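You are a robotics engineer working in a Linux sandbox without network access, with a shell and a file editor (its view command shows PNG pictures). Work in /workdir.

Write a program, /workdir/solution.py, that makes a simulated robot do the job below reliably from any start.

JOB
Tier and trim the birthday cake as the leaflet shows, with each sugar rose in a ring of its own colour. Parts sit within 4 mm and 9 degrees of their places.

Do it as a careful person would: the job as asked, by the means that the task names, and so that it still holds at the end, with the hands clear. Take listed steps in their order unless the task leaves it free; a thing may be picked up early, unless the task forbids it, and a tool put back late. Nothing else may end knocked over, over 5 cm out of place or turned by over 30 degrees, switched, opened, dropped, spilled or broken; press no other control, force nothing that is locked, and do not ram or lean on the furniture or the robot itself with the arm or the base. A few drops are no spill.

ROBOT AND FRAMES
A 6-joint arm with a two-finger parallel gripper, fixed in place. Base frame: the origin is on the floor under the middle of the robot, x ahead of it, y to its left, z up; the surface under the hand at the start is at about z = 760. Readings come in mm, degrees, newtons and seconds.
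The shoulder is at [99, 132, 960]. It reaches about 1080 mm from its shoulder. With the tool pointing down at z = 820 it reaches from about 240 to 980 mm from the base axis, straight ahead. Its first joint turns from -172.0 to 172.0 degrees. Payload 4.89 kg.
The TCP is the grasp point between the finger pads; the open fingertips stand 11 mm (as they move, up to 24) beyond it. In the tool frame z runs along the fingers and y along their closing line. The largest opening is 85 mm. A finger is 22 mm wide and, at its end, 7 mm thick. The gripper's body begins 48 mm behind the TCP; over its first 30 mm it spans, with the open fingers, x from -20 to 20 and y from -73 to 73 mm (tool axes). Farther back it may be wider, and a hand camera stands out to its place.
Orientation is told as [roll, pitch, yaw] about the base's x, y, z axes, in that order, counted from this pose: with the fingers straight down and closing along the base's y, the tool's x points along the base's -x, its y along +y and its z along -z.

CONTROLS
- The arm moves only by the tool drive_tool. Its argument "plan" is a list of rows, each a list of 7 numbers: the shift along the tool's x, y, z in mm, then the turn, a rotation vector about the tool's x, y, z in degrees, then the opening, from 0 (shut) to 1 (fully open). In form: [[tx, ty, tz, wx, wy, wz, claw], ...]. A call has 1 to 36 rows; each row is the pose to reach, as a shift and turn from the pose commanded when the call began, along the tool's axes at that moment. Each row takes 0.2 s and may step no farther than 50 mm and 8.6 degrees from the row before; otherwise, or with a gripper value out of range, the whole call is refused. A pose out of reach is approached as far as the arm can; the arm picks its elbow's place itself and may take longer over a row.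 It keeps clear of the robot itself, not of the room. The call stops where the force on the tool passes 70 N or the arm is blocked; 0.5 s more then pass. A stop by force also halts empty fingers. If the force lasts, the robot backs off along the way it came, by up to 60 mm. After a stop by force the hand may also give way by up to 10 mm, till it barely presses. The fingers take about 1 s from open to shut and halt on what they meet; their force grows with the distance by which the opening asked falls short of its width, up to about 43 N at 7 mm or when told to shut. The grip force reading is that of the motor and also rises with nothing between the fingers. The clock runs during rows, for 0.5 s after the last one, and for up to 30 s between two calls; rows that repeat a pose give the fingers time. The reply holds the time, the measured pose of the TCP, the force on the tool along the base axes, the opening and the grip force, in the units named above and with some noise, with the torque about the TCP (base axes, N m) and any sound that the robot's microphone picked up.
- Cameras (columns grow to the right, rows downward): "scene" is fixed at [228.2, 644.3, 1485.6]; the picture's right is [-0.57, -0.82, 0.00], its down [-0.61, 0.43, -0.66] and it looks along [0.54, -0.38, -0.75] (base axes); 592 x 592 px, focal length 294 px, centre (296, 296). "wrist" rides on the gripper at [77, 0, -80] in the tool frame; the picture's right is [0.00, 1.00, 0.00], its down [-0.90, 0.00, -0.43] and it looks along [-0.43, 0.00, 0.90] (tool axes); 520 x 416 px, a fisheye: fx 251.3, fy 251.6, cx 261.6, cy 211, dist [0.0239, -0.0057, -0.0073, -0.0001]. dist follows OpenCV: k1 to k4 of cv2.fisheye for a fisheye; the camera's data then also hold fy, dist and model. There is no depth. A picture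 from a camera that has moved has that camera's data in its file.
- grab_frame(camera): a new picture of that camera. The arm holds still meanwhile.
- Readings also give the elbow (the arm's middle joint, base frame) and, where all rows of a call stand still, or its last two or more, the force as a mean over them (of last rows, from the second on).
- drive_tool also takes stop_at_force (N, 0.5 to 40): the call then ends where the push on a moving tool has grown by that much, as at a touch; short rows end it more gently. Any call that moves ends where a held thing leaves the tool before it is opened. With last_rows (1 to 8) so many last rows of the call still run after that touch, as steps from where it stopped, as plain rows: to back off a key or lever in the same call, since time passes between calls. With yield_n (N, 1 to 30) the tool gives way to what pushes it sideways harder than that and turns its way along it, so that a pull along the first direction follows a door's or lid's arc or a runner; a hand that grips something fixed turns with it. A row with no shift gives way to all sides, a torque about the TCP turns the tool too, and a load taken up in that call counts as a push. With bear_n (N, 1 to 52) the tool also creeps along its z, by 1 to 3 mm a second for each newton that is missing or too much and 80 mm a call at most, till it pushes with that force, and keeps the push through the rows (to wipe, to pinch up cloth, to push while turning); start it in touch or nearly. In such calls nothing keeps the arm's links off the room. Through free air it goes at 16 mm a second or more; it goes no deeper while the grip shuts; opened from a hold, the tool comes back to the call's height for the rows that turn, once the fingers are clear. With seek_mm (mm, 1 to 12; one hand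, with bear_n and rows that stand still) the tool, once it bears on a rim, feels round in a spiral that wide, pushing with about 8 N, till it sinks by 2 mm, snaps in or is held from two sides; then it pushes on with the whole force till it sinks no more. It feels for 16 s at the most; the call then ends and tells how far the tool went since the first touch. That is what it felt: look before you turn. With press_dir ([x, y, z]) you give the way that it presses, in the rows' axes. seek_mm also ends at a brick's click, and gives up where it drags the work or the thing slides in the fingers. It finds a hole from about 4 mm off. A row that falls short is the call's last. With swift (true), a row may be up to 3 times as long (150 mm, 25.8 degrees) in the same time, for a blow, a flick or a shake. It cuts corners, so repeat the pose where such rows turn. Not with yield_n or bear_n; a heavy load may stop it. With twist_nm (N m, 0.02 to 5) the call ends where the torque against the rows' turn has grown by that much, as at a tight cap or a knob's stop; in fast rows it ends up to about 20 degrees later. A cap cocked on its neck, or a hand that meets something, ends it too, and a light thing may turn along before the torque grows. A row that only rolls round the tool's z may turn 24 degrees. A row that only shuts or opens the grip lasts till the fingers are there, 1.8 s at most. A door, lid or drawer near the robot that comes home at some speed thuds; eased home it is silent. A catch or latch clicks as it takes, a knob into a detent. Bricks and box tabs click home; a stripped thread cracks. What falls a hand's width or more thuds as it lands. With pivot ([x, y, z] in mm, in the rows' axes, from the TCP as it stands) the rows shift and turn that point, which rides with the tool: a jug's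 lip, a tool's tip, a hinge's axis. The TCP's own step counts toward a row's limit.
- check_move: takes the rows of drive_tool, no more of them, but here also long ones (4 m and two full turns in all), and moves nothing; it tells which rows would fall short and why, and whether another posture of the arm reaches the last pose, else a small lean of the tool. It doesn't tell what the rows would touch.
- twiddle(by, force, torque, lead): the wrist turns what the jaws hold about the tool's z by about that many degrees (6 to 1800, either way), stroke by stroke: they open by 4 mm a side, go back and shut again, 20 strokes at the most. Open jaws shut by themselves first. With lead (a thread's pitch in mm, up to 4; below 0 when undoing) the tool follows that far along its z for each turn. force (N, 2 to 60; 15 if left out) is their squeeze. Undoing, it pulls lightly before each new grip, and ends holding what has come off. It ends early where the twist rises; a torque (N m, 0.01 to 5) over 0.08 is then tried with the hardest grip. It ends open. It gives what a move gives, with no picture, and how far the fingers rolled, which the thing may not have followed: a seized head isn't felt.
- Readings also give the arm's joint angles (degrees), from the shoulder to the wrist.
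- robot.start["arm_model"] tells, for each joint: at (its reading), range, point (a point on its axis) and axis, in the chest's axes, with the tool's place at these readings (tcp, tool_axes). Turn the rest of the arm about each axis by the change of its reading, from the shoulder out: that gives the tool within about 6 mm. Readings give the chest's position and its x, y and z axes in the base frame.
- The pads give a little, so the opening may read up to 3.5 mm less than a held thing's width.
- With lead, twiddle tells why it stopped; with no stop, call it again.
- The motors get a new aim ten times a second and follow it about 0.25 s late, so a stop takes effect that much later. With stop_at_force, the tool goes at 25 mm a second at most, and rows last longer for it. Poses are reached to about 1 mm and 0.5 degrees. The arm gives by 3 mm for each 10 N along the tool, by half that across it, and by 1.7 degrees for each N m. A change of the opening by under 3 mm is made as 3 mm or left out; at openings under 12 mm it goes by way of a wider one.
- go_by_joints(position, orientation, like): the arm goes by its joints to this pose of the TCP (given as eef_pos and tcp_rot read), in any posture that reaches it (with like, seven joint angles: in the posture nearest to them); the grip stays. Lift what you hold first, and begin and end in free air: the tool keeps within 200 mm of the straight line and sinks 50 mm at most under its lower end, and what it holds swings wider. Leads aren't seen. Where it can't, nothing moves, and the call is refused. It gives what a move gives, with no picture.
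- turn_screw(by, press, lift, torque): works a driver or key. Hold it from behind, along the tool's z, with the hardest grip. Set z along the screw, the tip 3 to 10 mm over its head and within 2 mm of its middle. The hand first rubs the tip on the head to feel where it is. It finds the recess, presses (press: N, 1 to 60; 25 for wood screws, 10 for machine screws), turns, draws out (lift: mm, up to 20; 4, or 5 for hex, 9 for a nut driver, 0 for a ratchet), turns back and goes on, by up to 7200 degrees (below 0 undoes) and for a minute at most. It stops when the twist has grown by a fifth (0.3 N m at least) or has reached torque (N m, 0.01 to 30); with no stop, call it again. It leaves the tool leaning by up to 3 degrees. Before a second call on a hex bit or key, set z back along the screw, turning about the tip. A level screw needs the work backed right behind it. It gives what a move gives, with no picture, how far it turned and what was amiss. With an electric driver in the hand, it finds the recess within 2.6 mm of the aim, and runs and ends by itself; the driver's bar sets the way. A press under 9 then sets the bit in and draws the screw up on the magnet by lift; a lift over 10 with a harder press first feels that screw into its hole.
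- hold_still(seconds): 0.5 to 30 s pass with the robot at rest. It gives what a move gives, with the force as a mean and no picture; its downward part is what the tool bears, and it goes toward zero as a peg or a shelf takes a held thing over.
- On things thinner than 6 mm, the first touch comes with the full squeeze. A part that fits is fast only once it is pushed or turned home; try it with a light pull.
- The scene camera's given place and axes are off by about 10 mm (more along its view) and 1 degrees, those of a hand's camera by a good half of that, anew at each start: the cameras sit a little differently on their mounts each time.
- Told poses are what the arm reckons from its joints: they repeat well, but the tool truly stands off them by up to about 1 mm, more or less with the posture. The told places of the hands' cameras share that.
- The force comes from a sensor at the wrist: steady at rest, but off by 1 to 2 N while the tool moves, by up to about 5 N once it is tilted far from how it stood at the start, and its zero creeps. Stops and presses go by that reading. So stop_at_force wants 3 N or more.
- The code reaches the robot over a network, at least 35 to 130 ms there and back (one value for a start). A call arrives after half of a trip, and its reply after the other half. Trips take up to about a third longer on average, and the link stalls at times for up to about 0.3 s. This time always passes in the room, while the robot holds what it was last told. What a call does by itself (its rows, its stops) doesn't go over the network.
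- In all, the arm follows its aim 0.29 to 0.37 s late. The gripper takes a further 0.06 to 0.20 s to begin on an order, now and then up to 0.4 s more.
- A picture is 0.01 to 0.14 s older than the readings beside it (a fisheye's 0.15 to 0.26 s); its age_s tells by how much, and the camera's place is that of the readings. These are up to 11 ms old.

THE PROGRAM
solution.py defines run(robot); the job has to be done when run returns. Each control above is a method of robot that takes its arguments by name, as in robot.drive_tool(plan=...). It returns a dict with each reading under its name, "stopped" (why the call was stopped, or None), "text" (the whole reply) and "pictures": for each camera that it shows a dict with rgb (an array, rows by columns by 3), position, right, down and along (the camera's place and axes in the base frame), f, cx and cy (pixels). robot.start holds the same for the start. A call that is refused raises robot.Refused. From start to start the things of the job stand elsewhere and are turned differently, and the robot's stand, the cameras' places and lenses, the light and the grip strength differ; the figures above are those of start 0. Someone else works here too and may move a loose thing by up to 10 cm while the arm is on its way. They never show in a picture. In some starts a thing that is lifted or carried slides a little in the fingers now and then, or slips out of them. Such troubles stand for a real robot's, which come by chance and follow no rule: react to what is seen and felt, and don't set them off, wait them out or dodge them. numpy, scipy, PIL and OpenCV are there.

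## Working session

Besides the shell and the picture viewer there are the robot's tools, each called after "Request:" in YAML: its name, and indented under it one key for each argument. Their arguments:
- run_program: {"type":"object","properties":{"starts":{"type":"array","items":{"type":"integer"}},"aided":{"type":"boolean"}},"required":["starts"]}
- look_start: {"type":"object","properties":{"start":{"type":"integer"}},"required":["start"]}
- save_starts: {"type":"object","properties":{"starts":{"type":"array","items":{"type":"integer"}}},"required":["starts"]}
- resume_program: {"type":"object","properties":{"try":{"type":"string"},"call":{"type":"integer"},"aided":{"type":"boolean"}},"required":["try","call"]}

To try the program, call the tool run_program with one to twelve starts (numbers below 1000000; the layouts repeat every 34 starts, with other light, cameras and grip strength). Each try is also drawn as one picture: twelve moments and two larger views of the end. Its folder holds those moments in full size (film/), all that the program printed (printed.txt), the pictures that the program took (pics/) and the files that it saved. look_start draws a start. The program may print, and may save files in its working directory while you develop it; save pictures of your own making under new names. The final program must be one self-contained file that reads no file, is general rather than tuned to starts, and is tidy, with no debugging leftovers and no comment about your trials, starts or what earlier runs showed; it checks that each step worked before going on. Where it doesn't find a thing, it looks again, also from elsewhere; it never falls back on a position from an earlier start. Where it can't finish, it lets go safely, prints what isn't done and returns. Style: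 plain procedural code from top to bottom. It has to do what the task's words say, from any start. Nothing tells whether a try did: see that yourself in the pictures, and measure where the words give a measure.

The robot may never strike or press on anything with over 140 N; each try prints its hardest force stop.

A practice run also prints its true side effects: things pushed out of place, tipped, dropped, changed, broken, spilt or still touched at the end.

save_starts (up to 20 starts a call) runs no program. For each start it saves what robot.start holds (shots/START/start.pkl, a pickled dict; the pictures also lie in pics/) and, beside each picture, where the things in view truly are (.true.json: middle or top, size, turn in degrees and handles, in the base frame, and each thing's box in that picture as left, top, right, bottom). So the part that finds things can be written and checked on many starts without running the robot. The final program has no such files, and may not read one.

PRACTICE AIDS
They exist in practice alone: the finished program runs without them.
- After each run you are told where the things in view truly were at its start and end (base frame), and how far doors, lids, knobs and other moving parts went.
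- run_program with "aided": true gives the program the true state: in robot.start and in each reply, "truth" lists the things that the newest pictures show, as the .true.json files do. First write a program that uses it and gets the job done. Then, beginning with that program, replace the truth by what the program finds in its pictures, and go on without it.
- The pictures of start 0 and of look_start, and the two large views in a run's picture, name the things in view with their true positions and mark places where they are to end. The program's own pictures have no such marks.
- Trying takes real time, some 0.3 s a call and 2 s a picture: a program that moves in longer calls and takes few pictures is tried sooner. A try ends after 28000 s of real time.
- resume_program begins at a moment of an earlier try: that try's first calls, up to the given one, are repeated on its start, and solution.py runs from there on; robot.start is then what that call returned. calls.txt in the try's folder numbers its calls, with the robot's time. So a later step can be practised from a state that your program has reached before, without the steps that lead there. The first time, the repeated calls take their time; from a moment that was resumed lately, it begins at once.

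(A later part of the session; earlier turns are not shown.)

```bash
cd /workdir && cat src/g_find.py src/h_travel.py
```

```text
# ---------------------------------------------------------------- finding the things

def find_blobs(pictures, colour, centre, half, heights, blur):
    """The places where the pictures agree on a lump of the colour, the surest first."""
    side = np.arange(-half, half + 1, 3.0)
    points = (centre * [1, 1, 0] + grid(side, side, heights)).reshape(len(side), len(side), len(heights), 3)
    score = ndimage.gaussian_filter(vote(pictures, colour, points, 2), blur / 3, mode="nearest")
    score, points = score[score > 0.52], points[score > 0.52]
    blobs = []
    while len(score) and len(blobs) < 12:
        blobs.append(points[score.argmax()])
        rest = np.linalg.norm(points - blobs[-1], axis=1) > 23
        score, points = score[rest], points[rest]
    return blobs


def pin_evidence(pictures, head, ways):
    """From 0 to 1, for each way: how clearly a pale pin stands out from a rose's head along it."""
    total, count = 0.0, 0.0
    for picture in pictures:
        sight = unit(head - camera_pose(picture)[0])
        spine = np.arange(12.0, 27.0, 2.0)[:, None] * ways[:, None]
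        side = unit(np.cross(ways, sight))[:, None, None]
        pixels = project(picture, head + spine[:, :, None] + np.array([-4.8, -1.5, 1.5, 4.8])[:, None] * side)
        rgb = np.log(sample(balanced(picture), pixels) + 0.15)
        contrast = np.tanh(np.linalg.norm(rgb[:, :, [1, 2]] - rgb[:, :, [0, 3]], axis=-1) / 0.3)
        pale = sample(colour_map(picture, "pale"), pixels[:, :, 1:3])
        hidden = (spine @ sight > 0) & (np.linalg.norm(np.cross(spine, sight), axis=-1) < 15)
        seen = sample(free_view(picture), pixels).min(-1) * ~hidden
        total, count = total + np.sum(seen * np.sqrt(np.prod(contrast * pale, -1)), 1), count + seen.sum(1)
    return total / (count + 4)


def settled(kind, axis):
    """The measured axis of a lying part, drawn toward the lean at which such a part rests if it is near that."""
    lean, resting = angle_between(axis, UP), RESTING_LEAN[kind]
    lean = np.radians((lean + 2 * resting) / 3 if abs(lean - resting) < 9 else lean)
    return np.sin(lean) * heading(bearing(axis)) + np.cos(lean) * UP


def fit_rose(pictures, colour, head):
    """A rose round this spot: its head by the outline, its axis by the pin."""
    rose = make_part("rose", colour, head - SHAPES["rose"]["middle"] * UP)
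    slopes = grid(np.arange(0, 360, 3), np.arange(-90, 91, 3))
    ways = np.cos(np.radians(slopes[:, 1:])) * heading(slopes[:, 0]) + np.sin(np.radians(slopes[:, 1:])) * UP
    for spans in (6, 3), (3, 2):
        rose = fit_body(rose, pictures, [4, 4, 4, 0, 0, 0], spans)
        head = middle_of(rose)
        room = head[2] - floor_under(head)
        ways = ways[ways[:, 2] * 30 > -room - 2]
        evidence = pin_evidence(pictures, head, ways)
        standing = room > 22 and evidence.max() < 0.5 or ways[evidence.argmax(), 2] < -0.85
        axis = UP if standing else settled("rose", -unit(evidence ** 12 @ ways + 1e-20 * ways[evidence.argmax()]))
        rose = dict(make_part("rose", colour, head - rose["middle"] * axis, axis), pin=evidence.max())
        ways = ways[angle_between(ways, ways[evidence.argmax()]) < 20]
    return fit_body(rose, pictures, [2, 2, 2, 0, 0, 0], (2,))


def floor_under(point, margin=0.0):
    """The height of the bench, or of the tier that lies under the point or within the margin of that."""
    top = world["cake"]["origin"]
    away = np.hypot(*(point - top)[:2]) - margin
    if world["tier"] and away < TIER_RADIUS and point[2] > top[2] + PILLAR_HEIGHT:
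        return world["tier"]["origin"][2]
    return top[2] if away < CAKE_RADIUS else world["table"]


def in_the_open(part):
    """False for what seems to lie in the leaflet, the shelf or the wall."""
    return all(distance_to(solid, middle_of(part)) > 3 for solid in world["bench"])


def find_trimmings(pictures, centre, half, floor):
    """The roses, and the bell and the candles where they stand upright, on this level round the centre."""
    parts, on_bench = [], floor == world["table"]
    feet = floor + np.array([26] if on_bench else [0, 9, 18])
    for spot in find_blobs(pictures, "blue", centre, half, np.arange(feet[0] + 26, feet[-1] + 39, 3), 2):
        parts += [fit_body(make_part("candle", "blue", [*spot[:2], foot]), pictures, [4, 4, 6, 0, 0, 0]) for foot in feet]
    for colour in "yellow", "pink":
        for spot in find_blobs(pictures, colour, centre, half, floor + np.arange(6 if on_bench else 12, 55, 3), 5):
            if floor_under(spot, 25 * on_bench) == floor:
                bell = fit_body(make_part("bell", "brass", [*spot[:2], floor + 3 * on_bench]), pictures, [4, 4, 3, 0, 0, 0])
                parts.append(bell if colour == "yellow" and bell["match"] > 0.6 else fit_rose(pictures, colour, spot))
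    return [part for part in parts if part["match"] > (0.4 if on_bench else 0.5) and middle_of(part)[2] > floor + 6]


def find_tray(pictures, centre):
    """The purple tray: its middle, and its axes with x along its long side and away from the robot."""
    view, points = top_view(pictures, "purple", np.array([*centre[:2], world["table"] + 11]), 260, 1.5)
    labels = ndimage.label(view > 0.5)[0]
    spread = points[(labels > 0) & (np.bincount(labels.ravel())[labels] > 100)][:, :2].astype(np.float32)
    if len(spread) == 0:
        return None
    middle, size, turn = cv2.minAreaRect(spread)
    turn = wrap(turn if size[0] > size[1] else turn + 90, 180)
    whole = np.abs(np.sort(size) - [240, 279]).max() < 8
    return dict(origin=np.array([*middle, world["table"]]), axes=turn_z(turn)) if whole else None


def find_pillars(pictures, centre, half, base):
    """The pillars that stand with their collars at this height: dark sockets in pale rims."""
    centre = np.array([*centre[:2], base + PILLAR_HEIGHT - 1])
    hole, points = top_view(pictures, "hole", centre, half, 1.0, 2)
    rim = top_view(pictures, "pale", centre, half, 1.0, 2)[0] * (1 - hole)
    around = [np.roll(rim, np.rint(8.5 * way[:2]).astype(int), (0, 1)) for way in heading(np.arange(0, 360, 30))]
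    score = cv2.GaussianBlur(hole, (0, 0), 2) * np.mean(around, 0) ** 2
    spots = points[(score == ndimage.maximum_filter(score, 23)) & (score > 0.55)]
    pillars = [fit_body(make_part("pillar", "pale", [*spot[:2], base]), pictures, [2, 2, 0.3, 0, 0, 0], (3, 2))
               for spot in spots]
    return [pillar for pillar in pillars if pillar["match"] > 0.35]


def find_tier(pictures, centre, half, level):
    """The top tier, if it stands with its top at about this level."""
    guess = find_pattern(pictures, make_tier([*centre[:2], level]), half, range(-45, 45, 5))
    tier = fit_body(guess, pictures, [5, 5, 2, 2, 2, 5])
    return [tier] if tier["match"] > 0.7 else []


def side_view(kind):
    """Heights along the part, its radius at each, and whether it shows its colour there."""
    flank, (low, high) = np.array(SIDE_VIEWS[kind]["flank"]), SIDE_VIEWS[kind]["tinted"]
    heights = np.arange(flank[0, 0] + 1.5, flank[-1, 0], 3.0)
    return heights, np.interp(heights, *flank.T), (heights > low) & (heights < high)


def side_match(pictures, kind, colour, middles, axes):
    """For many placings of a part: from 0 to 1, how well the better pictures show its two flanks there."""
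    heights, radii, tinted = side_view(kind)
    spine = middles[:, None] + (heights - heights.mean())[:, None] * axes[:, None]
    offsets = radii[:, None] * [-1, -1, 1, 1] + [-1.4, 1.4, -1.4, 1.4]
    scores = []
    for picture in pictures:
        side = unit(np.cross(axes[:, None], spine - camera_pose(picture)[0]))
        pixels = project(picture, spine[:, :, None] + offsets[..., None] * side[:, :, None])
        rgb = np.log(sample(balanced(picture), pixels) + 0.15)
        step = np.linalg.norm(rgb[:, :, [0, 3]] - rgb[:, :, [1, 2]], axis=-1)
        grain = np.linalg.norm(np.gradient(rgb[:, :, [0, 3]] + rgb[:, :, [1, 2]], axis=1), axis=-1) / 2
        edge = step / (step + grain + 0.03) * (0.75 + 0.25 * np.tanh(step))
        inner = 0.75 * pixels[:, :, [1, 2]] + 0.25 * pixels[:, :, [2, 1]]
        tint = np.where(tinted[:, None], *[sample(colour_map(picture, name), inner) for name in (colour, "pale")])
        scores.append(np.sqrt(np.mean(edge * tint * sample(free_view(picture), inner), 1).prod(-1)))
    return np.sort(scores, 0)[-max(2, len(pictures) - 1):].mean(0)


def side_guesses(picture, kind, colour, centre, half):
    """The three likeliest ways for the part to lie on the centre's level: (score, middle, axis, line of sight)."""
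    radii = side_view(kind)[1]
    flanks = np.zeros((2, 2 * len(radii) - 1, 31), np.float32)
    for flank, sign in zip(flanks, (-1, 1)):
        flank[2 * np.arange(len(radii)), np.rint(15 + sign * radii / 1.5).astype(int)] = 1 / len(radii)
    side = np.arange(-half - 51, half + 52, 1.5)
    square, hub, guesses = grid(side, side, [0]), (len(side) - 1) / 2, []
    pixels = project(picture, centre + square).reshape(len(side), len(side), 2)
    view = np.dstack([np.log(sample(balanced(picture), pixels) + 0.15),
                      sample(colour_map(picture, colour) * free_view(picture), pixels)])
    for turn in range(0, 180, 5):
        turned = cv2.warpAffine(view, cv2.getRotationMatrix2D((hub, hub), -turn, 1), view.shape[:2])
        grain, step = (np.linalg.norm(slope, axis=-1) for slope in np.gradient(2 * turned[..., :3], axis=(0, 1)))
        edge = step / (step + 2 * grain + 0.03) * cv2.dilate(turned[..., 3], np.ones((1, 3)))
        for end in 1, -1:
            score = np.prod([cv2.filter2D(edge, -1, flank[::end].copy()) for flank in flanks], 0)
            for k in np.flatnonzero((score == cv2.dilate(score, np.ones((41, 41)))) & (score > 0.05)):
                guesses.append((score.flat[k], centre + turn_z(turn) @ square[k], heading(turn)))
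    best = []
    for score, middle, axis in sorted(guesses, key=lambda guess: -guess[0]):
        if len(best) < 3 and all(np.linalg.norm(middle - other[1]) > 25 for other in best):
            best.append((score, middle, axis, middle - camera_pose(picture)[0]))
    return best


def fit_side(pictures, kind, colour, middles, axes):
    """The best of these placings of a lying part, refined by ever finer trials round the good ones."""
    chance = np.random.default_rng(0)
    for spread in 3, 2, 2, 1.3, 1, 0.7, 0.5:
        scores = side_match(pictures, kind, colour, middles, axes)
        good = np.argsort(-scores)[:8]
        middle, axis, picks = middles[good].mean(0), unit(axes[good].mean(0)), chance.choice(good, 100)
        middles = middles[picks] + spread * (0.6 * chance.normal(size=(100, 3)) + chance.normal(size=(100, 1)) * axis)
        axes = unit(axes[picks] + spread * 0.02 * chance.normal(size=(100, 3)))
    axis = settled(kind, axis)
    return dict(make_part(kind, colour, middle - side_view(kind)[0].mean() * axis, axis), match=scores.max())


def find_fallen(pictures, kind, colour, centre, half, floor):
    """The pillars, candles or bells that lie on this level round the centre, or lean on something there."""
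    level = np.array([*centre[:2], floor + side_view(kind)[1].max()])
    guesses = [guess for picture in pictures[-4:] for guess in side_guesses(picture, kind, colour, level, half)]
    rise, slope = grid(np.arange(-3, 34, 3), np.arange(-0.6, 0.61, 0.1)).T[..., None]
    found = []
    for _, middle, axis, sight in sorted(guesses, key=lambda guess: -guess[0])[:8]:
        for end in 1, -1:
            part = fit_side(pictures, kind, colour, middle + rise * sight / sight[2],
                            end * unit(axis + slope * sight / sight[2]))
            balls = part_balls(part)
            resting = -6 < ball_gap(balls[None, :, :3], balls[:, 3], fixtures(), 20.0)[0] < 5
            if part["match"] > 0.54 and abs(part["axes"][2, 2]) < 0.5 and resting:
                found.append(part)
    return found


# ---------------------------------------------------------------- getting about

def load_balls():
    return None if now["held"] is None else part_balls(now["held"])


def routes(start, goal):
    """Ways from start to goal, the quickest first: straight, over the top, drawn back; then scattered detours."""
    found = [[goal]]
    for lift, back in grid([0, 35, 70, 110, 160, 220, 300], [0, 70, 150]):
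        height = min(start[2], goal[2]) + lift
        rise, fall = [np.array([*(pose[:2] - back * unit(pose[:2])), max(height, pose[2]), *pose[3:]])
                      for pose in (start, goal)]
        half = (rise + fall) / 2
        easy = np.array([*(unit(half[:2]) * np.clip(np.hypot(*half[:2]), 520, 700)), half[2], half[3], 0])
        found += [[rise, goal], [fall, goal], [rise, fall, goal], [rise, easy, fall, goal]]

    def rows(route):
        legs = np.diff([start] + route, axis=0)
        return np.sum(np.maximum(np.linalg.norm(legs[:, :3], axis=1) / 45, np.hypot(*legs[:, 3:].T) / 7.6) + 1)

    scatter = np.random.default_rng(0).uniform([-120, -80, 0, -30, -25], [40, 80, 130, 30, 25], (120, 2, 5))
    detours = [[raised(start, first[2] / 2), start + first, goal + second, raised(goal, second[2] / 2), goal]
               for first, second in scatter]
    return sorted(found, key=rows) + detours


def travel(goal, step=45.0, settle=3):
    """Go to the pose by a way that keeps the arm, the hand and what it holds clear of everything."""
    start, solids, load = now["pose"], obstacles(), load_balls()
    opening = max(now["opening"], now["width"])
    at_start, at_goal = clearance([start, goal], opening, solids, load)
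    best, best_margin = None, 7.0
    for route in routes(start, goal) if at_goal > 0 else []:
        poses = np.vstack([steps_along(a, b, 12.0, 4.0) for a, b in zip([start] + route, route)])
        from_start, to_goal = (np.linalg.norm((poses - end) * [1, 1, 1, 2, 2], axis=1) for end in (start, goal))
        room = clearance(poses, opening, solids, load, 21.0)
        margin = room[room < np.minimum(at_start + 0.25 * from_start, at_goal + 0.25 * to_goal) - 3].min(initial=20)
        if margin > best_margin:
            best, best_margin = route, margin
        if margin >= 20:
            break
    if best is None:
        raise Trouble("there is no clear way")
    arrived = move(*best, step=step, settle=settle)
    check_hold()
    if not arrived:
        raise Trouble(f"a move ended early ({now['reply']['stopped']})")


def look_at(target, count=1, distance=210.0, slants=(0, 20, 40), earlier=()):
    """Pictures of the target from that many sides, all well apart from the earlier ones."""
    if now["held"] is None:
        now["opening"] = FULL_OPEN
    yaw, slant, offset, reach = grid(np.arange(-165, 190, 15), slants, [20, 32], [distance, 1.25 * distance]).T
    sights = np.sin(np.radians(slant))[:, None] * heading(yaw) - np.cos(np.radians(slant))[:, None] * UP
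    poses = np.column_stack([target - reach[:, None] * sights, yaw, slant - offset + 8])
    poses[:, :3] -= hand_axes(poses) @ CAMERA_AT
    solids = obstacles()
    lines = target - np.arange(35.0, 200.0, 10.0)[:, None] * sights[:, None]
    merit = 0.3 * np.minimum(ball_gap(lines, np.zeros(lines.shape[1]), solids, 12.0), 12) - (reach - distance) / 25
    merit[clearance(poses, now["opening"], solids, load_balls()) < 24] = -np.inf
    pictures = list(earlier)
    for _ in range(count + 3):
        apart = np.min([angle_between(sights, target - camera_pose(p)[0]) for p in pictures] + [45 + 0 * yaw], 0)
        effort = np.linalg.norm((poses - now["pose"]) / [200, 200, 200, 45, 45], axis=1)
        best = np.argmax(merit + apart / 4 - effort)
        if len(pictures) == count + len(earlier) or merit[best] == -np.inf:
            break
        merit[best] = -np.inf
        try:
            travel(poses[best])
        except Trouble:
            if now["reply"]["stopped"]:
                raise
            continue
        pictures.append(take_picture())
    if len(pictures) == len(earlier):
        raise Trouble("there is no place to look from")
    return pictures
```

```bash
cd /workdir && cat src/i_survey.py src/j_plan.py
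```

```text
# ---------------------------------------------------------------- keeping track of the bench

def find_cake():
    """Look over the bench from high up, in front of the robot and to both sides, for the ring of rings."""
    for angle, radius in (25, 610), (25, 520), (-5, 580), (50, 600), (-35, 580):
        if not move([*(radius * heading(angle)[:2]), BENCH_TOP + 370, angle - 25, -8], settle=3):
            break
        picture = take_picture()
        pixels = picture["rgb"].reshape(-1, 3)
        low, high = np.percentile(pixels.min(1), [90, 96])
        now["white"] = np.median(pixels[(pixels.min(1) >= low) & (pixels.min(1) <= high)], 0)
        guess = make_cake([*now["position"][:2], BENCH_TOP + CAKE_HEIGHT])
        cake = fit_body(find_pattern([picture], guess, 300, range(-45, 45, 3)), [picture], [5, 5, 10, 0, 0, 2])
        if cake["match"] > 0.7 and len(find_edges(picture, cake, 2)) > 200:
            now["white"] = np.median(sample(picture["rgb"], project(picture, lathe([(0, 68)], cake["origin"]))), 0)
            return cake
    raise Trouble("the bottom tier is not to be seen")


def note_bench(cake):
    table = cake["origin"][2] - CAKE_HEIGHT
    world.update(cake=cake, table=table, middle=np.array([*cake["origin"][:2], table]))
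    world["bench"] = bench_solids(world["middle"])


def calibrate():
    """Find how the hand camera sits on its mount from several views of the cake's rings."""
    cake = world["cake"]
    pictures = look_at(cake["origin"], 2, 215, (0, 10))
    pictures = look_at(cake["origin"], 4, 215, (-20, 25, 42), pictures)
    seen = [(p, fit_body(find_pattern([p], cake, 34, range(-6, 7, 2)), [p], [5, 5, 10, 1, 1, 2])) for p in pictures]
    seen = [(picture, find_edges(picture, body, 2)) for picture, body in seen if body["match"] > 0.7]
    slack = np.array([20, 20, 20, 0, 0, 5, 10, 10, 10, 1, 1, 1])

    def misses(guess):
        moved = shifted(cake, (guess * slack)[:6], np.eye(3))
        return np.concatenate([edge_misses(picture, moved, edges, (guess * slack)[6:]) for picture, edges in seen])

    if len(seen) < 4:
        raise Trouble("the cake's rings were seen from too few sides")
    best = solve(misses, solve(misses, np.zeros(12), 20.0), 0.5)
    if np.median(np.abs(misses(best))) > 0.5:
        raise Trouble("the views of the cake do not agree")
    now["mount"] = (best * slack)[6:]
    note_bench(shifted(cake, (best * slack)[:6], np.eye(3)))


def with_marks(name, body):
    """A tier with all that shows its place: empty rings and holes, and the parts seated on it."""
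    pieces = []
    for seat in world["seats"]:
        if seat["base"] == name and seat["filled"] and seat["kind"] in ("rose", "candle"):
            pieces += make_part(seat["kind"], seat["colour"], 0 * UP)["pieces"]
            pieces[-1] = pieces[-1][0], pieces[-1][1] + seat["offset"]
        elif seat["base"] == name and not seat["filled"]:
            pieces += seat["marks"]
    return dict(body, pieces=pieces)


def locate(name, pictures):
    """Measure anew where the bottom tier ("cake") or the seated top tier stands."""
    slack = [3, 3, 0, 0, 0, 2]
    body = fit_body(with_marks(name, world[name]), pictures, slack)
    if body["match"] < 0.55:
        body = fit_body(with_marks(name, find_pattern(pictures, world[name], 130, range(-44, 45, 4))), pictures, slack)
    log("locate", name, body["origin"] - world[name]["origin"], body["match"])
    if body["match"] < 0.45:
        raise Trouble(f"the {name} is not where it was")
    world[name] = dict(body, pieces=world[name]["pieces"])


def note_parts(found, pictures, kinds):
    """Put newly found parts on the list or in their seats, and strike off those that are seen to be gone."""
    fresh = []
    for part in sorted(filter(in_the_open, found), key=lambda part: (part["kind"] != "bell", -part["match"])):
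        seats = [seat for seat in empty_seats(part["kind"], part["colour"]) if world[seat["base"]]]
        seated = [seated_part(seat) for seat in world["seats"] if seat["filled"] and seat["kind"] != "tier"]
        wanted = empty_seats(part["kind"], part["colour"])
        if wanted and all(np.linalg.norm(middle_of(part) - middle_of(other)) > 20 for other in fresh + seated):
            fresh.append(part)
            for seat in seats:
                upright = angle_between(part["axes"][:, 2], UP) < 2
                if upright and np.linalg.norm(part["origin"] - seat_place(seat)) < 3.5:
                    seat["filled"] = part["seated"] = True
                    world["tier"] = part if part["kind"] == "tier" else world["tier"]
    kept = []
    for part in world["parts"]:
        middle = middle_of(part)
        replaced = any(np.linalg.norm(middle_of(new) - middle) < 20 for new in fresh)
        in_view = sum(sample(free_view(picture), project(picture, middle[None]))[0] > 0.9
                      and np.linalg.norm(camera_pose(picture)[0] - middle) < 330 for picture in pictures)
        gone = in_view >= 2 and shows_outline(part) and outline_match(pictures, part) < 0.2
        if part["kind"] not in kinds or not (replaced or gone):
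            kept.append(part)
    world["parts"] = kept + [part for part in fresh if "seated" not in part]


def shows_outline(part):
    """False for a lying pillar, which may be white on white."""
    return part["kind"] != "pillar" or part["axes"][2, 2] > 0.9


def find_parts(kind, colour, pictures, centre, half, anywhere):
    """Note the parts that the pictures show round the centre: as they are laid out, or also fallen and on the cake."""
    table, top, found = world["table"], world["cake"]["origin"][2], []
    floors = {table} | {floor_under(np.array([*centre[:2], z]), half) for z in (top, top + 200) if anywhere}
    for floor in floors:
        if kind == "pillar":
            for height in [56] + anywhere * [51] if floor == table else range(0, 50, 7):
                found += find_pillars(pictures, centre, half, floor + height)
        elif kind == "tier":
            for height in [TIER_HEIGHT + 4] if floor == table else [110, 116, 122]:
                found += find_tier(pictures, centre, half, floor + height)
        else:
            found += find_trimmings(pictures, centre, half, floor)
        if anywhere and kind in SIDE_VIEWS:
            found += find_fallen(pictures, kind, colour, centre, half, floor)
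    note_parts(found, pictures, (kind,) if kind in ("pillar", "tier") else ("rose", "bell", "candle"))


def survey_trimmings():
    """Look over the right of the bench for the tray, the roses, the bell and the candles."""
    pictures, centre = [], world["middle"] + [40, -340, 0]
    for ahead, slant in (-90, 0), (130, 20), (-90, 25), (130, 25):
        pictures = look_at(world["middle"] + [ahead, -330, 15], 1, 280, (slant,), pictures)
    for _ in range(3):
        world["tray"] = find_tray(pictures, centre)
        if world["tray"]:
            return find_parts("rose", "pink", pictures, centre, 260, False)
        pictures = look_at(centre, 1, 320, (0, 20), pictures)
    raise Trouble("the tray of trimmings is not to be seen")


def survey_pillars_and_tier():
    """Look over the left of the bench for the pillars in their rack and for the top tier."""
    pictures, centre = [], world["middle"] + [20, 300, 90]
    for count in 2, 1, 1:
        pictures = look_at(centre, count, 270, (10, 30, 45), pictures)
        find_parts("pillar", "pale", pictures, centre, 190, False)
        find_parts("tier", "white", pictures, centre, 220, False)
        spots = np.array([pillar["origin"] for pillar in loose("pillar", "pale")])
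        if len(spots) == 4 and loose("tier", "white"):
            break
    if len(spots) >= 2:
        axes = turn_z(bearing(np.linalg.svd(spots - spots.mean(0))[2][0]))
        world["rack"] = [box(spots.mean(0) - 37 * UP, [110 + 28 * (4 - len(spots)), 21, 19], axes)]


def search(kind, colour):
    """Look where a part was lost; while none of its kind is known, go on over the whole bench."""
    lost, world["lost"] = world["lost"], None
    spots = [world["middle"] + offset for offset in grid([-90, 120], [-560, -340, -150, 150, 340], [0])]
    spots = sorted(spots + [world["cake"]["origin"]],
                   key=lambda spot: np.linalg.norm(spot - (now["position"] if lost is None else lost)))
    for spot in spots if lost is None else [lost] + spots:
        spot = np.array([*spot[:2], floor_under(spot + 200 * UP) + 25])
        find_parts(kind, colour, look_at(spot, 3, 240, (0, 15, 30)), spot, 150, True)
        log("search", spot - world["middle"], [middle_of(part).round().tolist() for part in loose(kind, colour)])
        if loose(kind, colour) or not empty_seats(kind, colour):
            return
    raise Missing(f"a {kind} is not to be found")


def look_closely(part):
    """The part as measured from close by, or the like of it nearby if it has been moved."""
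    kind, colour = part["kind"], part["colour"]
    for _ in range(3):
        centre, pictures = middle_of(part), []
        standing = part["axes"][2, 2] > 0.99
        astray = floor_under(centre) > world["table"] or not standing and kind in SIDE_VIEWS
        slants = (0, 20, 40, 50) if kind == "pillar" and standing else (0, 20, 40)
        for count in 2, 1, 1:
            pictures = look_at(centre, count, 200, slants, pictures)
            find_parts(kind, colour, pictures, centre, 120, astray)
            like = [other for other in loose(kind, colour) if np.linalg.norm(middle_of(other) - centre) < 150]
            near = min(like, key=lambda other: np.linalg.norm(middle_of(other) - centre), default=None)
            if near is None or near is part:
                astray = True
            elif np.linalg.norm(middle_of(near) - centre) > 30:
                break
            elif near["axes"][2, 2] > 0.99 or len(pictures) > (2 if near.get("pin", 1) > 0.4 else 3):
                return near, pictures
        if near is None or near is part:
            break
        part = near
    forget(part)
    raise Trouble(f"the {kind} is not where it was")


def forget(part):
    world["parts"] = [other for other in world["parts"] if other is not part]


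def mishaps_at(part):
    """The attempts that failed on a part in this place."""
    return [mishap for mishap in world["mishaps"] if np.linalg.norm(mishap["place"] - middle_of(part)) < 6]


def loose(kind, colour):
    return [part for part in world["parts"] if (part["kind"], part["colour"]) == (kind, colour)]


# ---------------------------------------------------------------- choosing a grip

YAWS = np.arange(-165.0, 200.0, 15.0)
PLAY = 11.0     # how much wider than a part the fingers stand when they go round it
HOVER = 50.0


def turns_of(yaw, period):
    """The yaws in the wrist's range that differ from this one by whole periods."""
    yaws = wrap(yaw, period) + period * np.arange(-4, 5)
    return yaws[(yaws > -180) & (yaws < 215)]


def shaft_room(poses, opening, solids, heights):
    """The least room that the hand has on its way straight down to each pose."""
    room = clearance(poses, opening, solids, limit=12.0)
    for height in heights:
        clear = room > 0
        if clear.any():
            above = clearance(poses[clear] + [0, 0, height, 0, 0], opening, solids, limit=25.0)
            room[clear] = np.minimum(room[clear], above - min(height / 4, 8))
    return room


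def list_grips(part, daring, solids):
    """The ways to take the part with room to spare, the best first.

    With daring 1 and 2 the fingers may close askew to the part and take it ever nearer to their tips.
    Each grip holds the hand's pose and "slant", the hand's tilt at which the part stands upright.
    """
    kind, axis, grips = part["kind"], part["axes"][:, 2], []
    skews = [[0], [-30, -15, 0, 15, 30], [-40, -30, -20, -10, 0, 10, 20, 30, 40]][daring]
    slim = kind == "candle" and axis[2] < 0.9
    asides = [-8, -4, 0, 4, 8] if slim or daring == 2 else [-6, -3, 0, 3, 6] if daring else [-5, 0, 5]
    depths = ([5, 7, 10] if kind == "rose" or slim else [6, 9, 12, 16]) + [3.5, 2.2][:daring + slim]
    play = PLAY - 4 * (daring == 2)
    if kind == "tier":
        yaws = turns_of(bearing(part["axes"][:, 0]), 90)
    elif abs(axis[2]) > 0.99:
        yaws = YAWS
    else:
        yaws = np.concatenate([turns_of(bearing(axis) + skew, 180) for skew in skews])
    tilts = np.arange(-70, 50, 5) if len(yaws) < 20 else np.arange(-60, 50, 10)
    for rank, (height, width, lowest, highest) in enumerate(SHAPES[kind]["grips"]):
        yaw, tilt, aside, depth = grid(yaws, tilts, asides, depths).T
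        poses = np.column_stack([0 * yaw, 0 * yaw, 0 * yaw, yaw, tilt])
        axes, tip = hand_axes(poses), finger_reach(width)
        touch = np.column_stack([aside, 0 * aside, tip - depth])
        poses[:, :3] = placed(part, height * UP) - np.einsum("nij,nj->ni", axes, touch)
        corners = poses[:, None, :3] + grid([-11, 11], [-3, 3], [tip, tip - 37]) @ axes.transpose(0, 2, 1)
        along, skew = (corners - part["origin"]) @ axis, np.abs(axes[:, :, 1] @ axis)
        slant = wrap(tilt - np.degrees(np.arctan2(-heading(yaw) @ axis, axis[2])))
        fits = (along.min(1) > lowest) & (along.max(1) < highest) & ((np.abs(slant) < 45) | (axis[2] < 0.9))
        fits &= (rank == 0) | (skew < 0.2)
        room = np.full(len(poses), -1.0)
        room[fits] = shaft_room(poses[fits], width + play, solids, (8, 20, 35, HOVER))
        merit = (np.minimum(room, 4.5) + 0.25 * depth - 0.12 * np.abs(aside) - 0.012 * np.abs(tilt) - 2.5 * rank
                 - 4 * skew - 0.004 * np.abs(yaw - now["pose"][3]))
        for failed in [mishap["pose"] for mishap in mishaps_at(part) if mishap["pose"] is not None]:
            merit -= 2 * (np.abs(poses[:, 3:] - failed[3:]).max(1) < 12)
        for k in np.flatnonzero(room > 0.8):
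            grips.append(dict(pose=poses[k], height=height, width=width, play=play, slant=slant[k],
                              merit=merit[k], room=room[k]))
    return sorted(grips, key=lambda grip: -grip["merit"])


def in_tool(part, position, axes):
    """The part's place in the frame of a tool that stands so."""
    return dict(part, origin=(part["origin"] - position) @ axes, axes=axes.T @ part["axes"])


def in_base(held, position, axes):
    return dict(held, origin=position + axes @ held["origin"], axes=axes @ held["axes"])


def putting_poses(held, place, yaws, lean=0.0):
    """The hand's poses that bring the held part's origin to the place, leaning so far from upright."""
    slant = np.degrees(np.arctan2(-held["axes"][0, 2], -held["axes"][2, 2]))
    poses = np.column_stack([np.zeros((len(yaws), 3)), yaws, np.full(len(yaws), wrap(slant + lean))])
    poses[:, :3] = place - hand_axes(poses) @ held["origin"]
    return poses


def plan_seating(held, width, seats, solids):
    """The best seat for the held part, the hand's yaw there and how far above it to let go."""
    best = None
    for seat in seats:
        yaws = YAWS
        if held["kind"] == "tier":
            twist = bearing(hand_axes([0, 0, 0, 0, putting_poses(held, UP, [0])[0, 4]]) @ held["axes"][:, 0])
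            yaws = turns_of(bearing(world["cake"]["axes"][:, 0]) - twist, 90)
        for drop in 1.5, 3.5, 5.5:
            poses = putting_poses(held, seat_place(seat) + drop * UP, yaws)
            room = shaft_room(poses, width + PLAY, solids, (8, 20, 35, HOVER + 15))
            merit = (np.minimum(room, 4) + np.minimum(clearance(poses + [0, 0, 15, 0, 0], width, solids), 25) / 10
                     - 0.7 * drop - 0.008 * np.abs(yaws - now["pose"][3]) - 100 * (room < 1.5))
            if room[merit.argmax()] >= 1.5 and (best is None or merit.max() > best["merit"]):
                best = dict(seat=seat, yaw=yaws[merit.argmax()], drop=drop, merit=merit.max())
    return best


def plan_laying(held, width, solids, widely):
    """A pose that puts the held part down on the free bench, such that it can be taken up well.

    The bell and the top tier are stood up. The others go on their side, or widely on their head too.
    """
    spots = world["middle"] + grid([-40, 60], [-560, -660], [0])
    spot = spots[np.argmax(ball_gap(spots[:, None] + 45 * UP, np.zeros(1), solids[len(world["bench"]):], 85.0))]
    leans = [0] if held["kind"] in ("bell", "tier") else [-90, 90] + widely * [-70, 70, -50, 50, -115, 115, -140, 140, 180]
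    balls, best = part_balls(held), None
    for lean, drop in grid(leans, [0, 2.5, 5]):
        poses = putting_poses(held, spot, YAWS, lean)
        poses[:, 2] = spot[2] + drop - np.min(balls[:, :3] @ hand_axes(poses[0])[2] - balls[:, 3])
        room = shaft_room(poses, width + PLAY, solids, (10, HOVER))
        for swing in -20, 20:
            again = np.column_stack([np.tile(spot + 35 * UP, (len(YAWS), 1)),
                                     wrap(YAWS + 90 + 90 * np.sign(lean)) + swing, np.full(len(YAWS), -45.0)])
            room[(clearance(again, 40, solids) < 8) & (0 < abs(lean) < 180)] = -1
        merit = (np.minimum(room, 3) - 0.6 * drop - 0.005 * np.abs(YAWS - now["pose"][3]) - 100 * (room < 1)
                 - 0.1 * abs(abs(lean) - 90))
        if room[merit.argmax()] >= 1 and (best is None or merit.max() > best["merit"]):
            best = dict(pose=poses[merit.argmax()], drop=drop, merit=merit.max())
    return best


def choose_grip(part, seats):
    """The best grip from which the part goes straight into a seat, else one to put it down with, else None."""
    solids = obstacles(part)
    square = list_grips(part, 0, solids)
    for stage in "seat", "lay", "lay anyhow", "tight":
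        direct, choices, tried = stage == "seat", [], set()
        grips = square if stage in ("seat", "lay") else list_grips(part, 1 + (stage == "tight"), solids)
        liked = 0 if part["kind"] in ("tier", "bell") else 20
        for grip in sorted(grips, key=lambda grip: direct * 0.025 * abs(grip["slant"] - liked) - grip["merit"]):
            held = in_tool(part, grip["pose"][:3], hand_axes(grip["pose"]))
            key = (round(grip["slant"]), *np.round(held["origin"]))
            tilt = abs(grip["slant"]) if direct else abs(abs(grip["slant"]) - 90) * (stage == "lay")
            if key in tried or len(choices) >= 5 or len(tried) > 40 or tilt > 66 or direct and grip["width"] < 8:
                continue
            tried.add(key)
            if direct:
                plan = plan_seating(held, grip["width"], seats, solids)
            else:
                plan = plan_laying(held, grip["width"], solids, stage != "lay")
            if plan:
                choices.append((grip["merit"] + 0.5 * plan["merit"] - direct * 0.025 * abs(grip["slant"] - liked), grip))
        if choices:
            return dict(max(choices, key=lambda choice: choice[0])[1], direct=direct)
    return None


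def find_hindrance(part):
    """The loose neighbour without which the part could be gripped, if there is one."""
    for other in sorted(world["parts"], key=lambda other: np.linalg.norm(middle_of(other) - middle_of(part)))[1:4]:
        if list_grips(part, 1, obstacles(part, other)):
            return other
    return None
```

```bash
cd /workdir && cat src/k_handle.py src/z_job.py dev.py e9.py
```

```text
# ---------------------------------------------------------------- taking and putting

def is_holding():
    """Whether the fingers still press on the part that they took."""
    held = now["held"]
    if held is None or held["kind"] != "tier" and now["width"] < now["opening"] + 1.2:
        return False
    if now["reply"]["gripper_force"] < 1.5:
        note_reply(now["robot"].hold_still(seconds=0.5))
    return now["reply"]["gripper_force"] >= 1.5


def check_hold():
    if now["held"] is not None and not is_holding():
        world["lost"] = now["position"]
        raise Trouble(f"the {now['held']['kind']} slipped out")


def feel_down(goal, step, force=4.0):
    """Go to the pose slowly. False if the hand or its part touched something on the way."""
    arrived = move(goal, step=step, settle=2, stop_at_force=force)
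    check_hold()
    return arrived


def squeeze_dowel():
    """Close on the top tier's soft dowel a little harder each time, till it is just enough to carry it."""
    asked = 13.3
    for _ in range(9):
        set_fingers(22)
        set_fingers(asked)
        forces = [now["robot"].hold_still(seconds=0.5)["gripper_force"] for _ in range(3)]
        log("squeeze", asked, forces, now["width"])
        if np.median(forces) >= 4.3 or now["width"] < asked + 0.3:
            return
        asked -= 0.3 if np.median(forces) > 3.5 else 0.5


def pick_up(part, grip, pictures):
    """Come down on the part, make sure that it is still there, grip it and lift it."""
    pose, kind, wide = grip["pose"].copy(), part["kind"], grip["width"] + grip["play"]
    now["opening"] = wide
    travel(raised(pose, HOVER))
    picture, again = take_picture(), part
    if shows_outline(part):
        again = fit_body(part, pictures + [picture, picture], [1.5, 1.5, 1, 0, 0, 0], (3, 2))
        log("hover", outline_match([picture], again), colour_cover(picture, again), again["origin"] - part["origin"])
        if has_moved(picture, again) and len(mishaps_at(part)) < 2:
            world["lost"] = middle_of(part)
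            raise Trouble(f"the {kind} has been moved")
    pose[:3] += again["origin"] - part["origin"]
    if not (move(raised(pose, 36), settle=0) and feel_down(raised(pose, 12), 4.0) and feel_down(pose, 2.5)):
        raise Trouble(f"the fingers met something beside the {kind}")
    if kind == "tier":
        squeeze_dowel()
    else:
        set_fingers(grip["width"] - 8)
    log("grip", now["width"], now["reply"]["gripper_force"], now["position"] - pose[:3])
    now["held"] = dict(in_tool(again, now["position"], now["axes"]), width=max(now["width"], grip["width"]))
    if not is_holding() or not -4.5 < now["width"] - grip["width"] < (2.5 if grip["direct"] else 5):
        now["held"] = None
        set_fingers(wide)
        raise Trouble(f"the fingers did not close on the {kind}")
    now["held"]["origin"][1] -= placed(now["held"], grip["height"] * UP)[1]
    forget(part)
    dev_hand("gripped")
    move(raised(pose, 10), raised(pose, HOVER), step=8.0)
    check_hold()
    dev_hand("lifted")


def let_go():
    """Open the fingers a little and draw the hand straight up. Returns the part where it was left."""
    held, now["held"] = now["held"], None
    part = in_base(held, now["position"], now["axes"])
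    set_fingers(held["width"] + PLAY)
    move(raised(now["pose"], HOVER), step=14.0)
    return part


def lay_down():
    """Put the held part down on the free bench."""
    held, solids = now["held"], obstacles()
    plan = plan_laying(held, held["width"], solids, False) or plan_laying(held, held["width"], solids, True)
    if plan is None:
        raise Trouble(f"there is no place to put the {held['kind']} down")
    log("lay", plan["pose"], plan["drop"])
    travel(raised(plan["pose"], 30), step=carrying_step())
    check_hold()
    dev_hand("laying")
    feel_down(raised(plan["pose"], -1.5), 2.0)
    world["parts"].append(let_go())


def carrying_step():
    return 20.0 if now["held"]["kind"] == "tier" else 35.0


def seat_pose(plan, height):
    return putting_poses(now["held"], seat_place(plan["seat"]) + height * UP, [plan["yaw"]])[0]


def approach_seat(seats):
    """Carry the held part to above all that stands on the cake, and see there that the seat has stayed put."""
    held = now["held"]
    for _ in range(3):
        plan = plan_seating(held, held["width"], seats, obstacles())
        if plan is None:
            raise Trouble(f"there is no room to seat the {held['kind']}")
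        base, place = plan["seat"]["base"], seat_place(plan["seat"])
        tops = [part_balls(seated_part(seat)) @ [0, 0, 1, 1] for seat in world["seats"] if seat["filled"]]
        highest = max([place[2]] + [top.max() for top in tops]) - place[2]
        log("seat", seat_pose(plan, 0), plan["drop"])
        travel(seat_pose(plan, SHAPES[held["kind"]]["tip"] + max(25, highest + 12)), step=carrying_step())
        check_hold()
        picture = take_picture()
        dev_hand("over", picture)
        if not has_moved(picture, with_marks(base, world[base])):
            return plan
        log("base doubted")
        locate(base, look_at(place, 2, 240, (20, 30)))
        if np.linalg.norm(seat_place(plan["seat"]) - place) < 3:
            travel(seat_pose(plan, SHAPES[held["kind"]]["tip"] + 25), step=carrying_step())
            return plan
    raise Trouble("the cake does not stay in its place")


def note_slide():
    """Correct the held part's place in the hand, as far as the camera shows it. Returns how far it had slid."""
    if now["held"]["kind"] == "pillar":
        return 0.0
    picture = take_picture()
    dev_hand("slide", picture)
    part, side = in_base(now["held"], *picture["hand"]), now["axes"][:, 1]
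    sight = unit(middle_of(part) - camera_pose(picture)[0])
    frame = np.column_stack([np.cross(side, sight), side, sight])
    fits = [fit_body(dict(part, origin=part["origin"] + start * frame[:, 0]), [picture], [3, 0.5, 0.1, 0, 0, 0],
                     (5, 3, 2), frame) for start in (0, -4, 4, -8, 8)]
    fit = max(fits, key=lambda fit: fit["match"] - 0.01 * np.linalg.norm(fit["origin"] - part["origin"]))
    slide = (fit["origin"] - part["origin"]) @ frame[:, 0]
    log("slide", slide, fit["match"])
    if abs(slide) < 1.5 or fit["match"] < 0.3:
        return 0.0
    now["held"]["origin"] = now["held"]["origin"] + slide * frame[:, 0] @ now["axes"]
    return abs(slide)


def feel_into_seat(plan, shift):
    """Lower the held part in short steps. False if it comes down beside its hole.

    A part gives way in the fingers to very little force, so the push is read at rest after each
    step, and a faint one has to show twice in a row.
    """
    tip = SHAPES[now["held"]["kind"]]["tip"]
    level, rubs, faint, free = tip + 5.5, 0, False, []
    for height in tip + 12, tip + 10, tip + 8:
        feel_down(seat_pose(plan, height) + shift, 4.5)
        free.append(now["force"])
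    while True:
        arrived = feel_down(seat_pose(plan, level) + shift, 1.3, 3.5)
        height, push = now["position"][2] - seat_pose(plan, 0)[2], now["force"] - np.median(free, 0)
        sideways, pressed = np.hypot(*push[:2]), not arrived or push[2] > (1.0 if faint else 2.2)
        log("insert", shift[:2], arrived, height, push)
        if arrived and level <= plan["drop"]:
            return True
        if pressed and (sideways < max(1.1, 0.4 * push[2]) or rubs > 6):
            return height < 0.4 * tip
        if pressed or sideways > 1.6:
            shift, rubs = shift + [*(0.7 * unit(push[:2])), 0, 0, 0], rubs + 1
        faint = push[2] > 1.0
        if not faint and level > tip:
            free.append(now["force"])
        if not pressed:
            level = max(level - (1.0 if faint else 2.5 if level > tip - 14 else 7), plan["drop"])


def insert(plan):
    """Bring the held part into its seat, trying to both sides of it if need be. False if it finds no way in."""
    tip = SHAPES[now["held"]["kind"]]["tip"]
    for offset in 0, 3, -3, 0, 6, -6:
        note_slide()
        entered = feel_into_seat(plan, np.array([*(offset * heading(plan["yaw"])), 0, 0]))
        if entered and (now["held"]["kind"] != "rose" or note_slide() < 5):
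            return True
        move(raised(now["pose"], seat_pose(plan, tip + 14)[2] - now["position"][2]), step=5.0)
    return False


def check_seat(seat):
    """Look whether the part sits in its seat, and note where its tier now stands."""
    base, pictures = seat["base"], []
    seat["filled"] = True
    for _ in range(3):
        target = (seat_place(seat) + 2 * world[base]["origin"]) / 3
        pictures = look_at(target, 1, 225, (25, 35), pictures)
        locate(base, pictures)
        expected = seated_part(seat)
        part = fit_body(expected, pictures, [1, 1, 3, 0, 0, 0], (4, 2))
        log("seated", part["origin"] - expected["origin"], part["match"])
        if part["match"] > 0.45 and np.linalg.norm(part["origin"] - expected["origin"]) < 3:
            return
    seat["filled"], world["lost"] = False, seat_place(seat)
    raise Trouble(f"the {seat['kind']} does not sit in its place")


def set_tier_down(plan):
    """Lower the top tier till its pegs meet the pillars, let go, and look that it has sunk in level."""
    seat = plan["seat"]
    arrived = feel_down(seat_pose(plan, TIER_PEG + 8), 2.5, 3.0) and feel_down(seat_pose(plan, 1), 1.2, 3.0)
    log("tier down", arrived, now["position"][2] - seat_pose(plan, 0)[2])
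    world["parts"].append(let_go())
    find_parts("tier", "white", look_at(seat_place(seat), 2, 200, (10, 35)), seat_place(seat), 30, True)
    log("tier", world["tier"] and (world["tier"]["origin"] - seat_place(seat)).round(1).tolist())
    if not seat["filled"]:
        raise Trouble("the top tier does not sit on its pillars")


def seat_held_part(seats):
    kind = now["held"]["kind"]
    plan = approach_seat(seats)
    if kind == "tier":
        return set_tier_down(plan)
    if not insert(plan):
        raise Trouble(f"the {kind} does not go into its seat")
    let_go()
    check_seat(plan["seat"])


# ---------------------------------------------------------------- the job

STEPS = [("rose", "pink", "pink roses"), ("rose", "yellow", "yellow roses"), ("pillar", "pale", "pillars"),
         ("tier", "white", "top tier"), ("bell", "brass", "bell"), ("candle", "blue", "candles")]


def take(part, seats):
    """Look at the part and pick it up, for one of the seats if it can go straight there. Returns whether it can."""
    part, pictures = look_closely(part)
    doubtful = part["axes"][2, 2] < 0.99 and part.get("pin", 1) < 0.4 and floor_under(middle_of(part)) > world["table"]
    grip = choose_grip(part, [] if doubtful else seats)
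    attempt = dict(place=middle_of(part), pose=None if grip is None else grip["pose"])
    world["mishaps"].append(attempt)
    if grip is None:
        hindrance = find_hindrance(part) if seats and len(mishaps_at(part)) > 1 else None
        if hindrance is None:
            raise Trouble(f"there is no room to grip the {part['kind']}")
        return take(hindrance, [])
    log("==", part["kind"], part["colour"], part["origin"] - world["middle"], part["axes"][:, 2].round(2).tolist(), part["match"], part.get("pin"), "grip", grip["pose"][3:], grip["width"], grip["slant"], grip["room"], grip["direct"])
    pick_up(part, grip, pictures)
    world["mishaps"].pop()
    return grip["direct"]


def fetch_one(kind, colour):
    """Bring one part a stage nearer to its seat: into it, or to the free bench to be taken up anew."""
    dev_state(kind, colour)
    if world["lost"] is not None or not loose(kind, colour):
        return search(kind, colour)
    part = min(loose(kind, colour), key=lambda part: 3 * len(mishaps_at(part)) + part["axes"][2, 2]
               - 5 * (floor_under(middle_of(part)) > world["table"]))
    if take(part, empty_seats(kind, colour)):
        seat_held_part(empty_seats(kind, colour))
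    else:
        lay_down()


def recover():
    """After a mishap: get the hand empty and clear."""
    if not is_holding():
        now["held"] = None
    if clearance(now["pose"], max(now["opening"], now["width"]), obstacles(), load_balls())[0] < 15:
        move(raised(now["pose"], HOVER), step=8.0)
    if now["held"] is not None:
        lay_down()


def do_step(kind, colour):
    """Fill all the seats of this kind; a setback is met by looking and trying again."""
    searches = 0
    for _ in range(12 + 3 * len(empty_seats(kind, colour))):
        if not empty_seats(kind, colour) or searches == 2:
            break
        try:
            recover()
            fetch_one(kind, colour)
        except Trouble as trouble:
            print(f"Setback: {trouble}.")
            log("SETBACK", str(trouble)); dev_hand("setback")
            searches += isinstance(trouble, Missing)
    if empty_seats(kind, colour):
        raise Trouble(f"the {kind} could not be put in its place")


def check_cake():
    """Look at the finished cake from several sides. False if a rose, the bell or a candle has left its seat."""
    pictures = look_at(world["cake"]["origin"] + 50 * UP, 4, 270, (30, 45))
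    for seat in world["seats"]:
        covers = [cover for picture in pictures for cover in colour_cover(picture, seated_part(seat))]
        log("final", seat["kind"], np.round(covers, 2).tolist())
        if seat["kind"] in ("rose", "bell", "candle") and covers and max(covers) < 0.6:
            seat["filled"], world["lost"] = False, seat_place(seat)
    return all(seat["filled"] for seat in world["seats"])


def finish():
    """Leave nothing in the hand, and the hand clear of the cake."""
    try:
        recover()
        travel([*(world["middle"] + [-80, -300, 320]), 0, 0])
    except Trouble:
        if is_holding():
            move(raised(now["pose"], world["table"] - now["position"][2]), step=3.0, stop_at_force=3.5)
            let_go()


def run(robot):
    now.update(robot=dev_wrap(robot), opening=FULL_OPEN, held=None, mount=np.zeros(6),
               shoulder=np.array(robot.start["chest position"]) + [60, 0, 0])
    world.update(cake=None, tier=None, tray=None, rack=[], parts=[], lost=None, mishaps=[], seats=make_seats())
    note_reply(robot.start)
    try:
        if not dev_resume():
            note_bench(find_cake())
            calibrate()
            log("calibrated", now["mount"], world["cake"]["origin"])
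            survey_pillars_and_tier()
            survey_trimmings()
            log("survey", [part["kind"][0] + part["colour"][0] for part in world["parts"]])
        for _ in range(2):
            for kind, colour, _ in STEPS:
                do_step(kind, colour)
            if check_cake():
                break
    except Trouble as trouble:
        print(f"Stopped: {trouble}.")
    if world["cake"]:
        finish()
    missing = [name for kind, colour, name in STEPS if empty_seats(kind, colour)]
    print("Not done: " + ", ".join(missing) + "." if missing else "The cake is tiered and trimmed.")


import pickle, time
RESUME=None
def log(*a):
    with open('log.txt','a') as f: print('%.0f'%now['reply']['t'],*[np.round(x,1).tolist() if isinstance(x,np.ndarray) else round(float(x),2) if isinstance(x,(float,np.floating)) else x for x in a],file=f)
_count=[0]; _calls=[0]
class dev_wrap:
    def __init__(s,r): s.r=r; s.Refused=r.Refused; s.start=r.start
    def __getattr__(s,n):
        def call(**k):
            r=getattr(s.r,n)(**k); _calls[0]+=1
            if r.get('stopped') and 'as was asked' not in r['stopped']: log('STOP call',_calls[0],r['stopped'][:160],r['eef_pos'])
            return r
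        return call
def dev_state(*a):
    pickle.dump((world,{k:v for k,v in now.items() if k not in('robot','reply')}),open('w%03d.pkl'%_calls[0],'wb')); log('state',_calls[0],*a)
def dev_resume():
    if not RESUME: return False
    w,n=pickle.loads(RESUME); world.update(w); now.update(n); return True
def take_picture():
    r=now['robot'].grab_frame(camera='wrist'); picture=dict(r['pictures']['wrist'])
    left, _, right = np.linalg.svd(np.column_stack([picture["right"], picture["down"], picture["along"]]))
    picture.update(told_axes=left @ right, hand=(now["position"], now["axes"]), width=now["width"])
    _count[0]+=1
    pickle.dump(dict(picture,truth=r.get('truth'),pose=now['pose'],mount=now['mount'],white=now.get('white'),held=now['held'],t=now['reply']['t'],cake=world.get('cake')),open('p%03d.pkl'%_count[0],'wb'))
    log('  pic',_count[0],now['pose'].round())
    now['truth']=r.get('truth')
    return picture
def dev_hand(tag,picture=None):
    if picture is None: take_picture()
    held=now['held']
    if held is None or not now['truth']: return
    ch={'rose':-0.6,'bell':25.3,'candle':21.0,'pillar':3.5,'tier':-17}[held['kind']]
    b=in_base(held,now['position'],now['axes']); c=placed(b,ch*UP)
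    T=[t for t in now['truth'] if held['kind'] in t['name'] and np.linalg.norm(c-t['centre'])<40]
    if not T: return log('HAND',tag,'not in truth')
    t=min(T,key=lambda t:np.linalg.norm(c-t['centre']))
    log('HAND',tag,held['kind'],'tool off',(t['centre']-c)@now['axes'],'tilt',angle_between(b['axes'][:,2],UP),t['tilt'],'w',now['width'],now['reply']['gripper_force'])


_todo={'pillar':2,'candle':2,'bell':1,'rose':1}
_seat=seat_held_part
def seat_held_part(seats):
    kind=now['held']['kind']; rng=np.random.default_rng(int(now['position'][0]*100))
    if _todo.get(kind,0)>0 and (kind=='bell' or len(seats)%2==0) and now['held']['origin'] is not None and not world.get('skip'):
        _todo[kind]-=1; world['skip']=True
        if kind=='rose':
            travel(seat_pose(dict(seat=dict(base='cake',offset=np.array([10.,20,0])),yaw=0),35)+[0,0,0,0,15])
        else:
            move(now['pose']+[*rng.uniform(-12,12,2),8,0,rng.uniform(-7,7)])
        set_fingers(45); now['robot'].hold_still(seconds=2); log('FORCED DROP',kind); check_hold()
    _seat(seats); world['skip']=False
```

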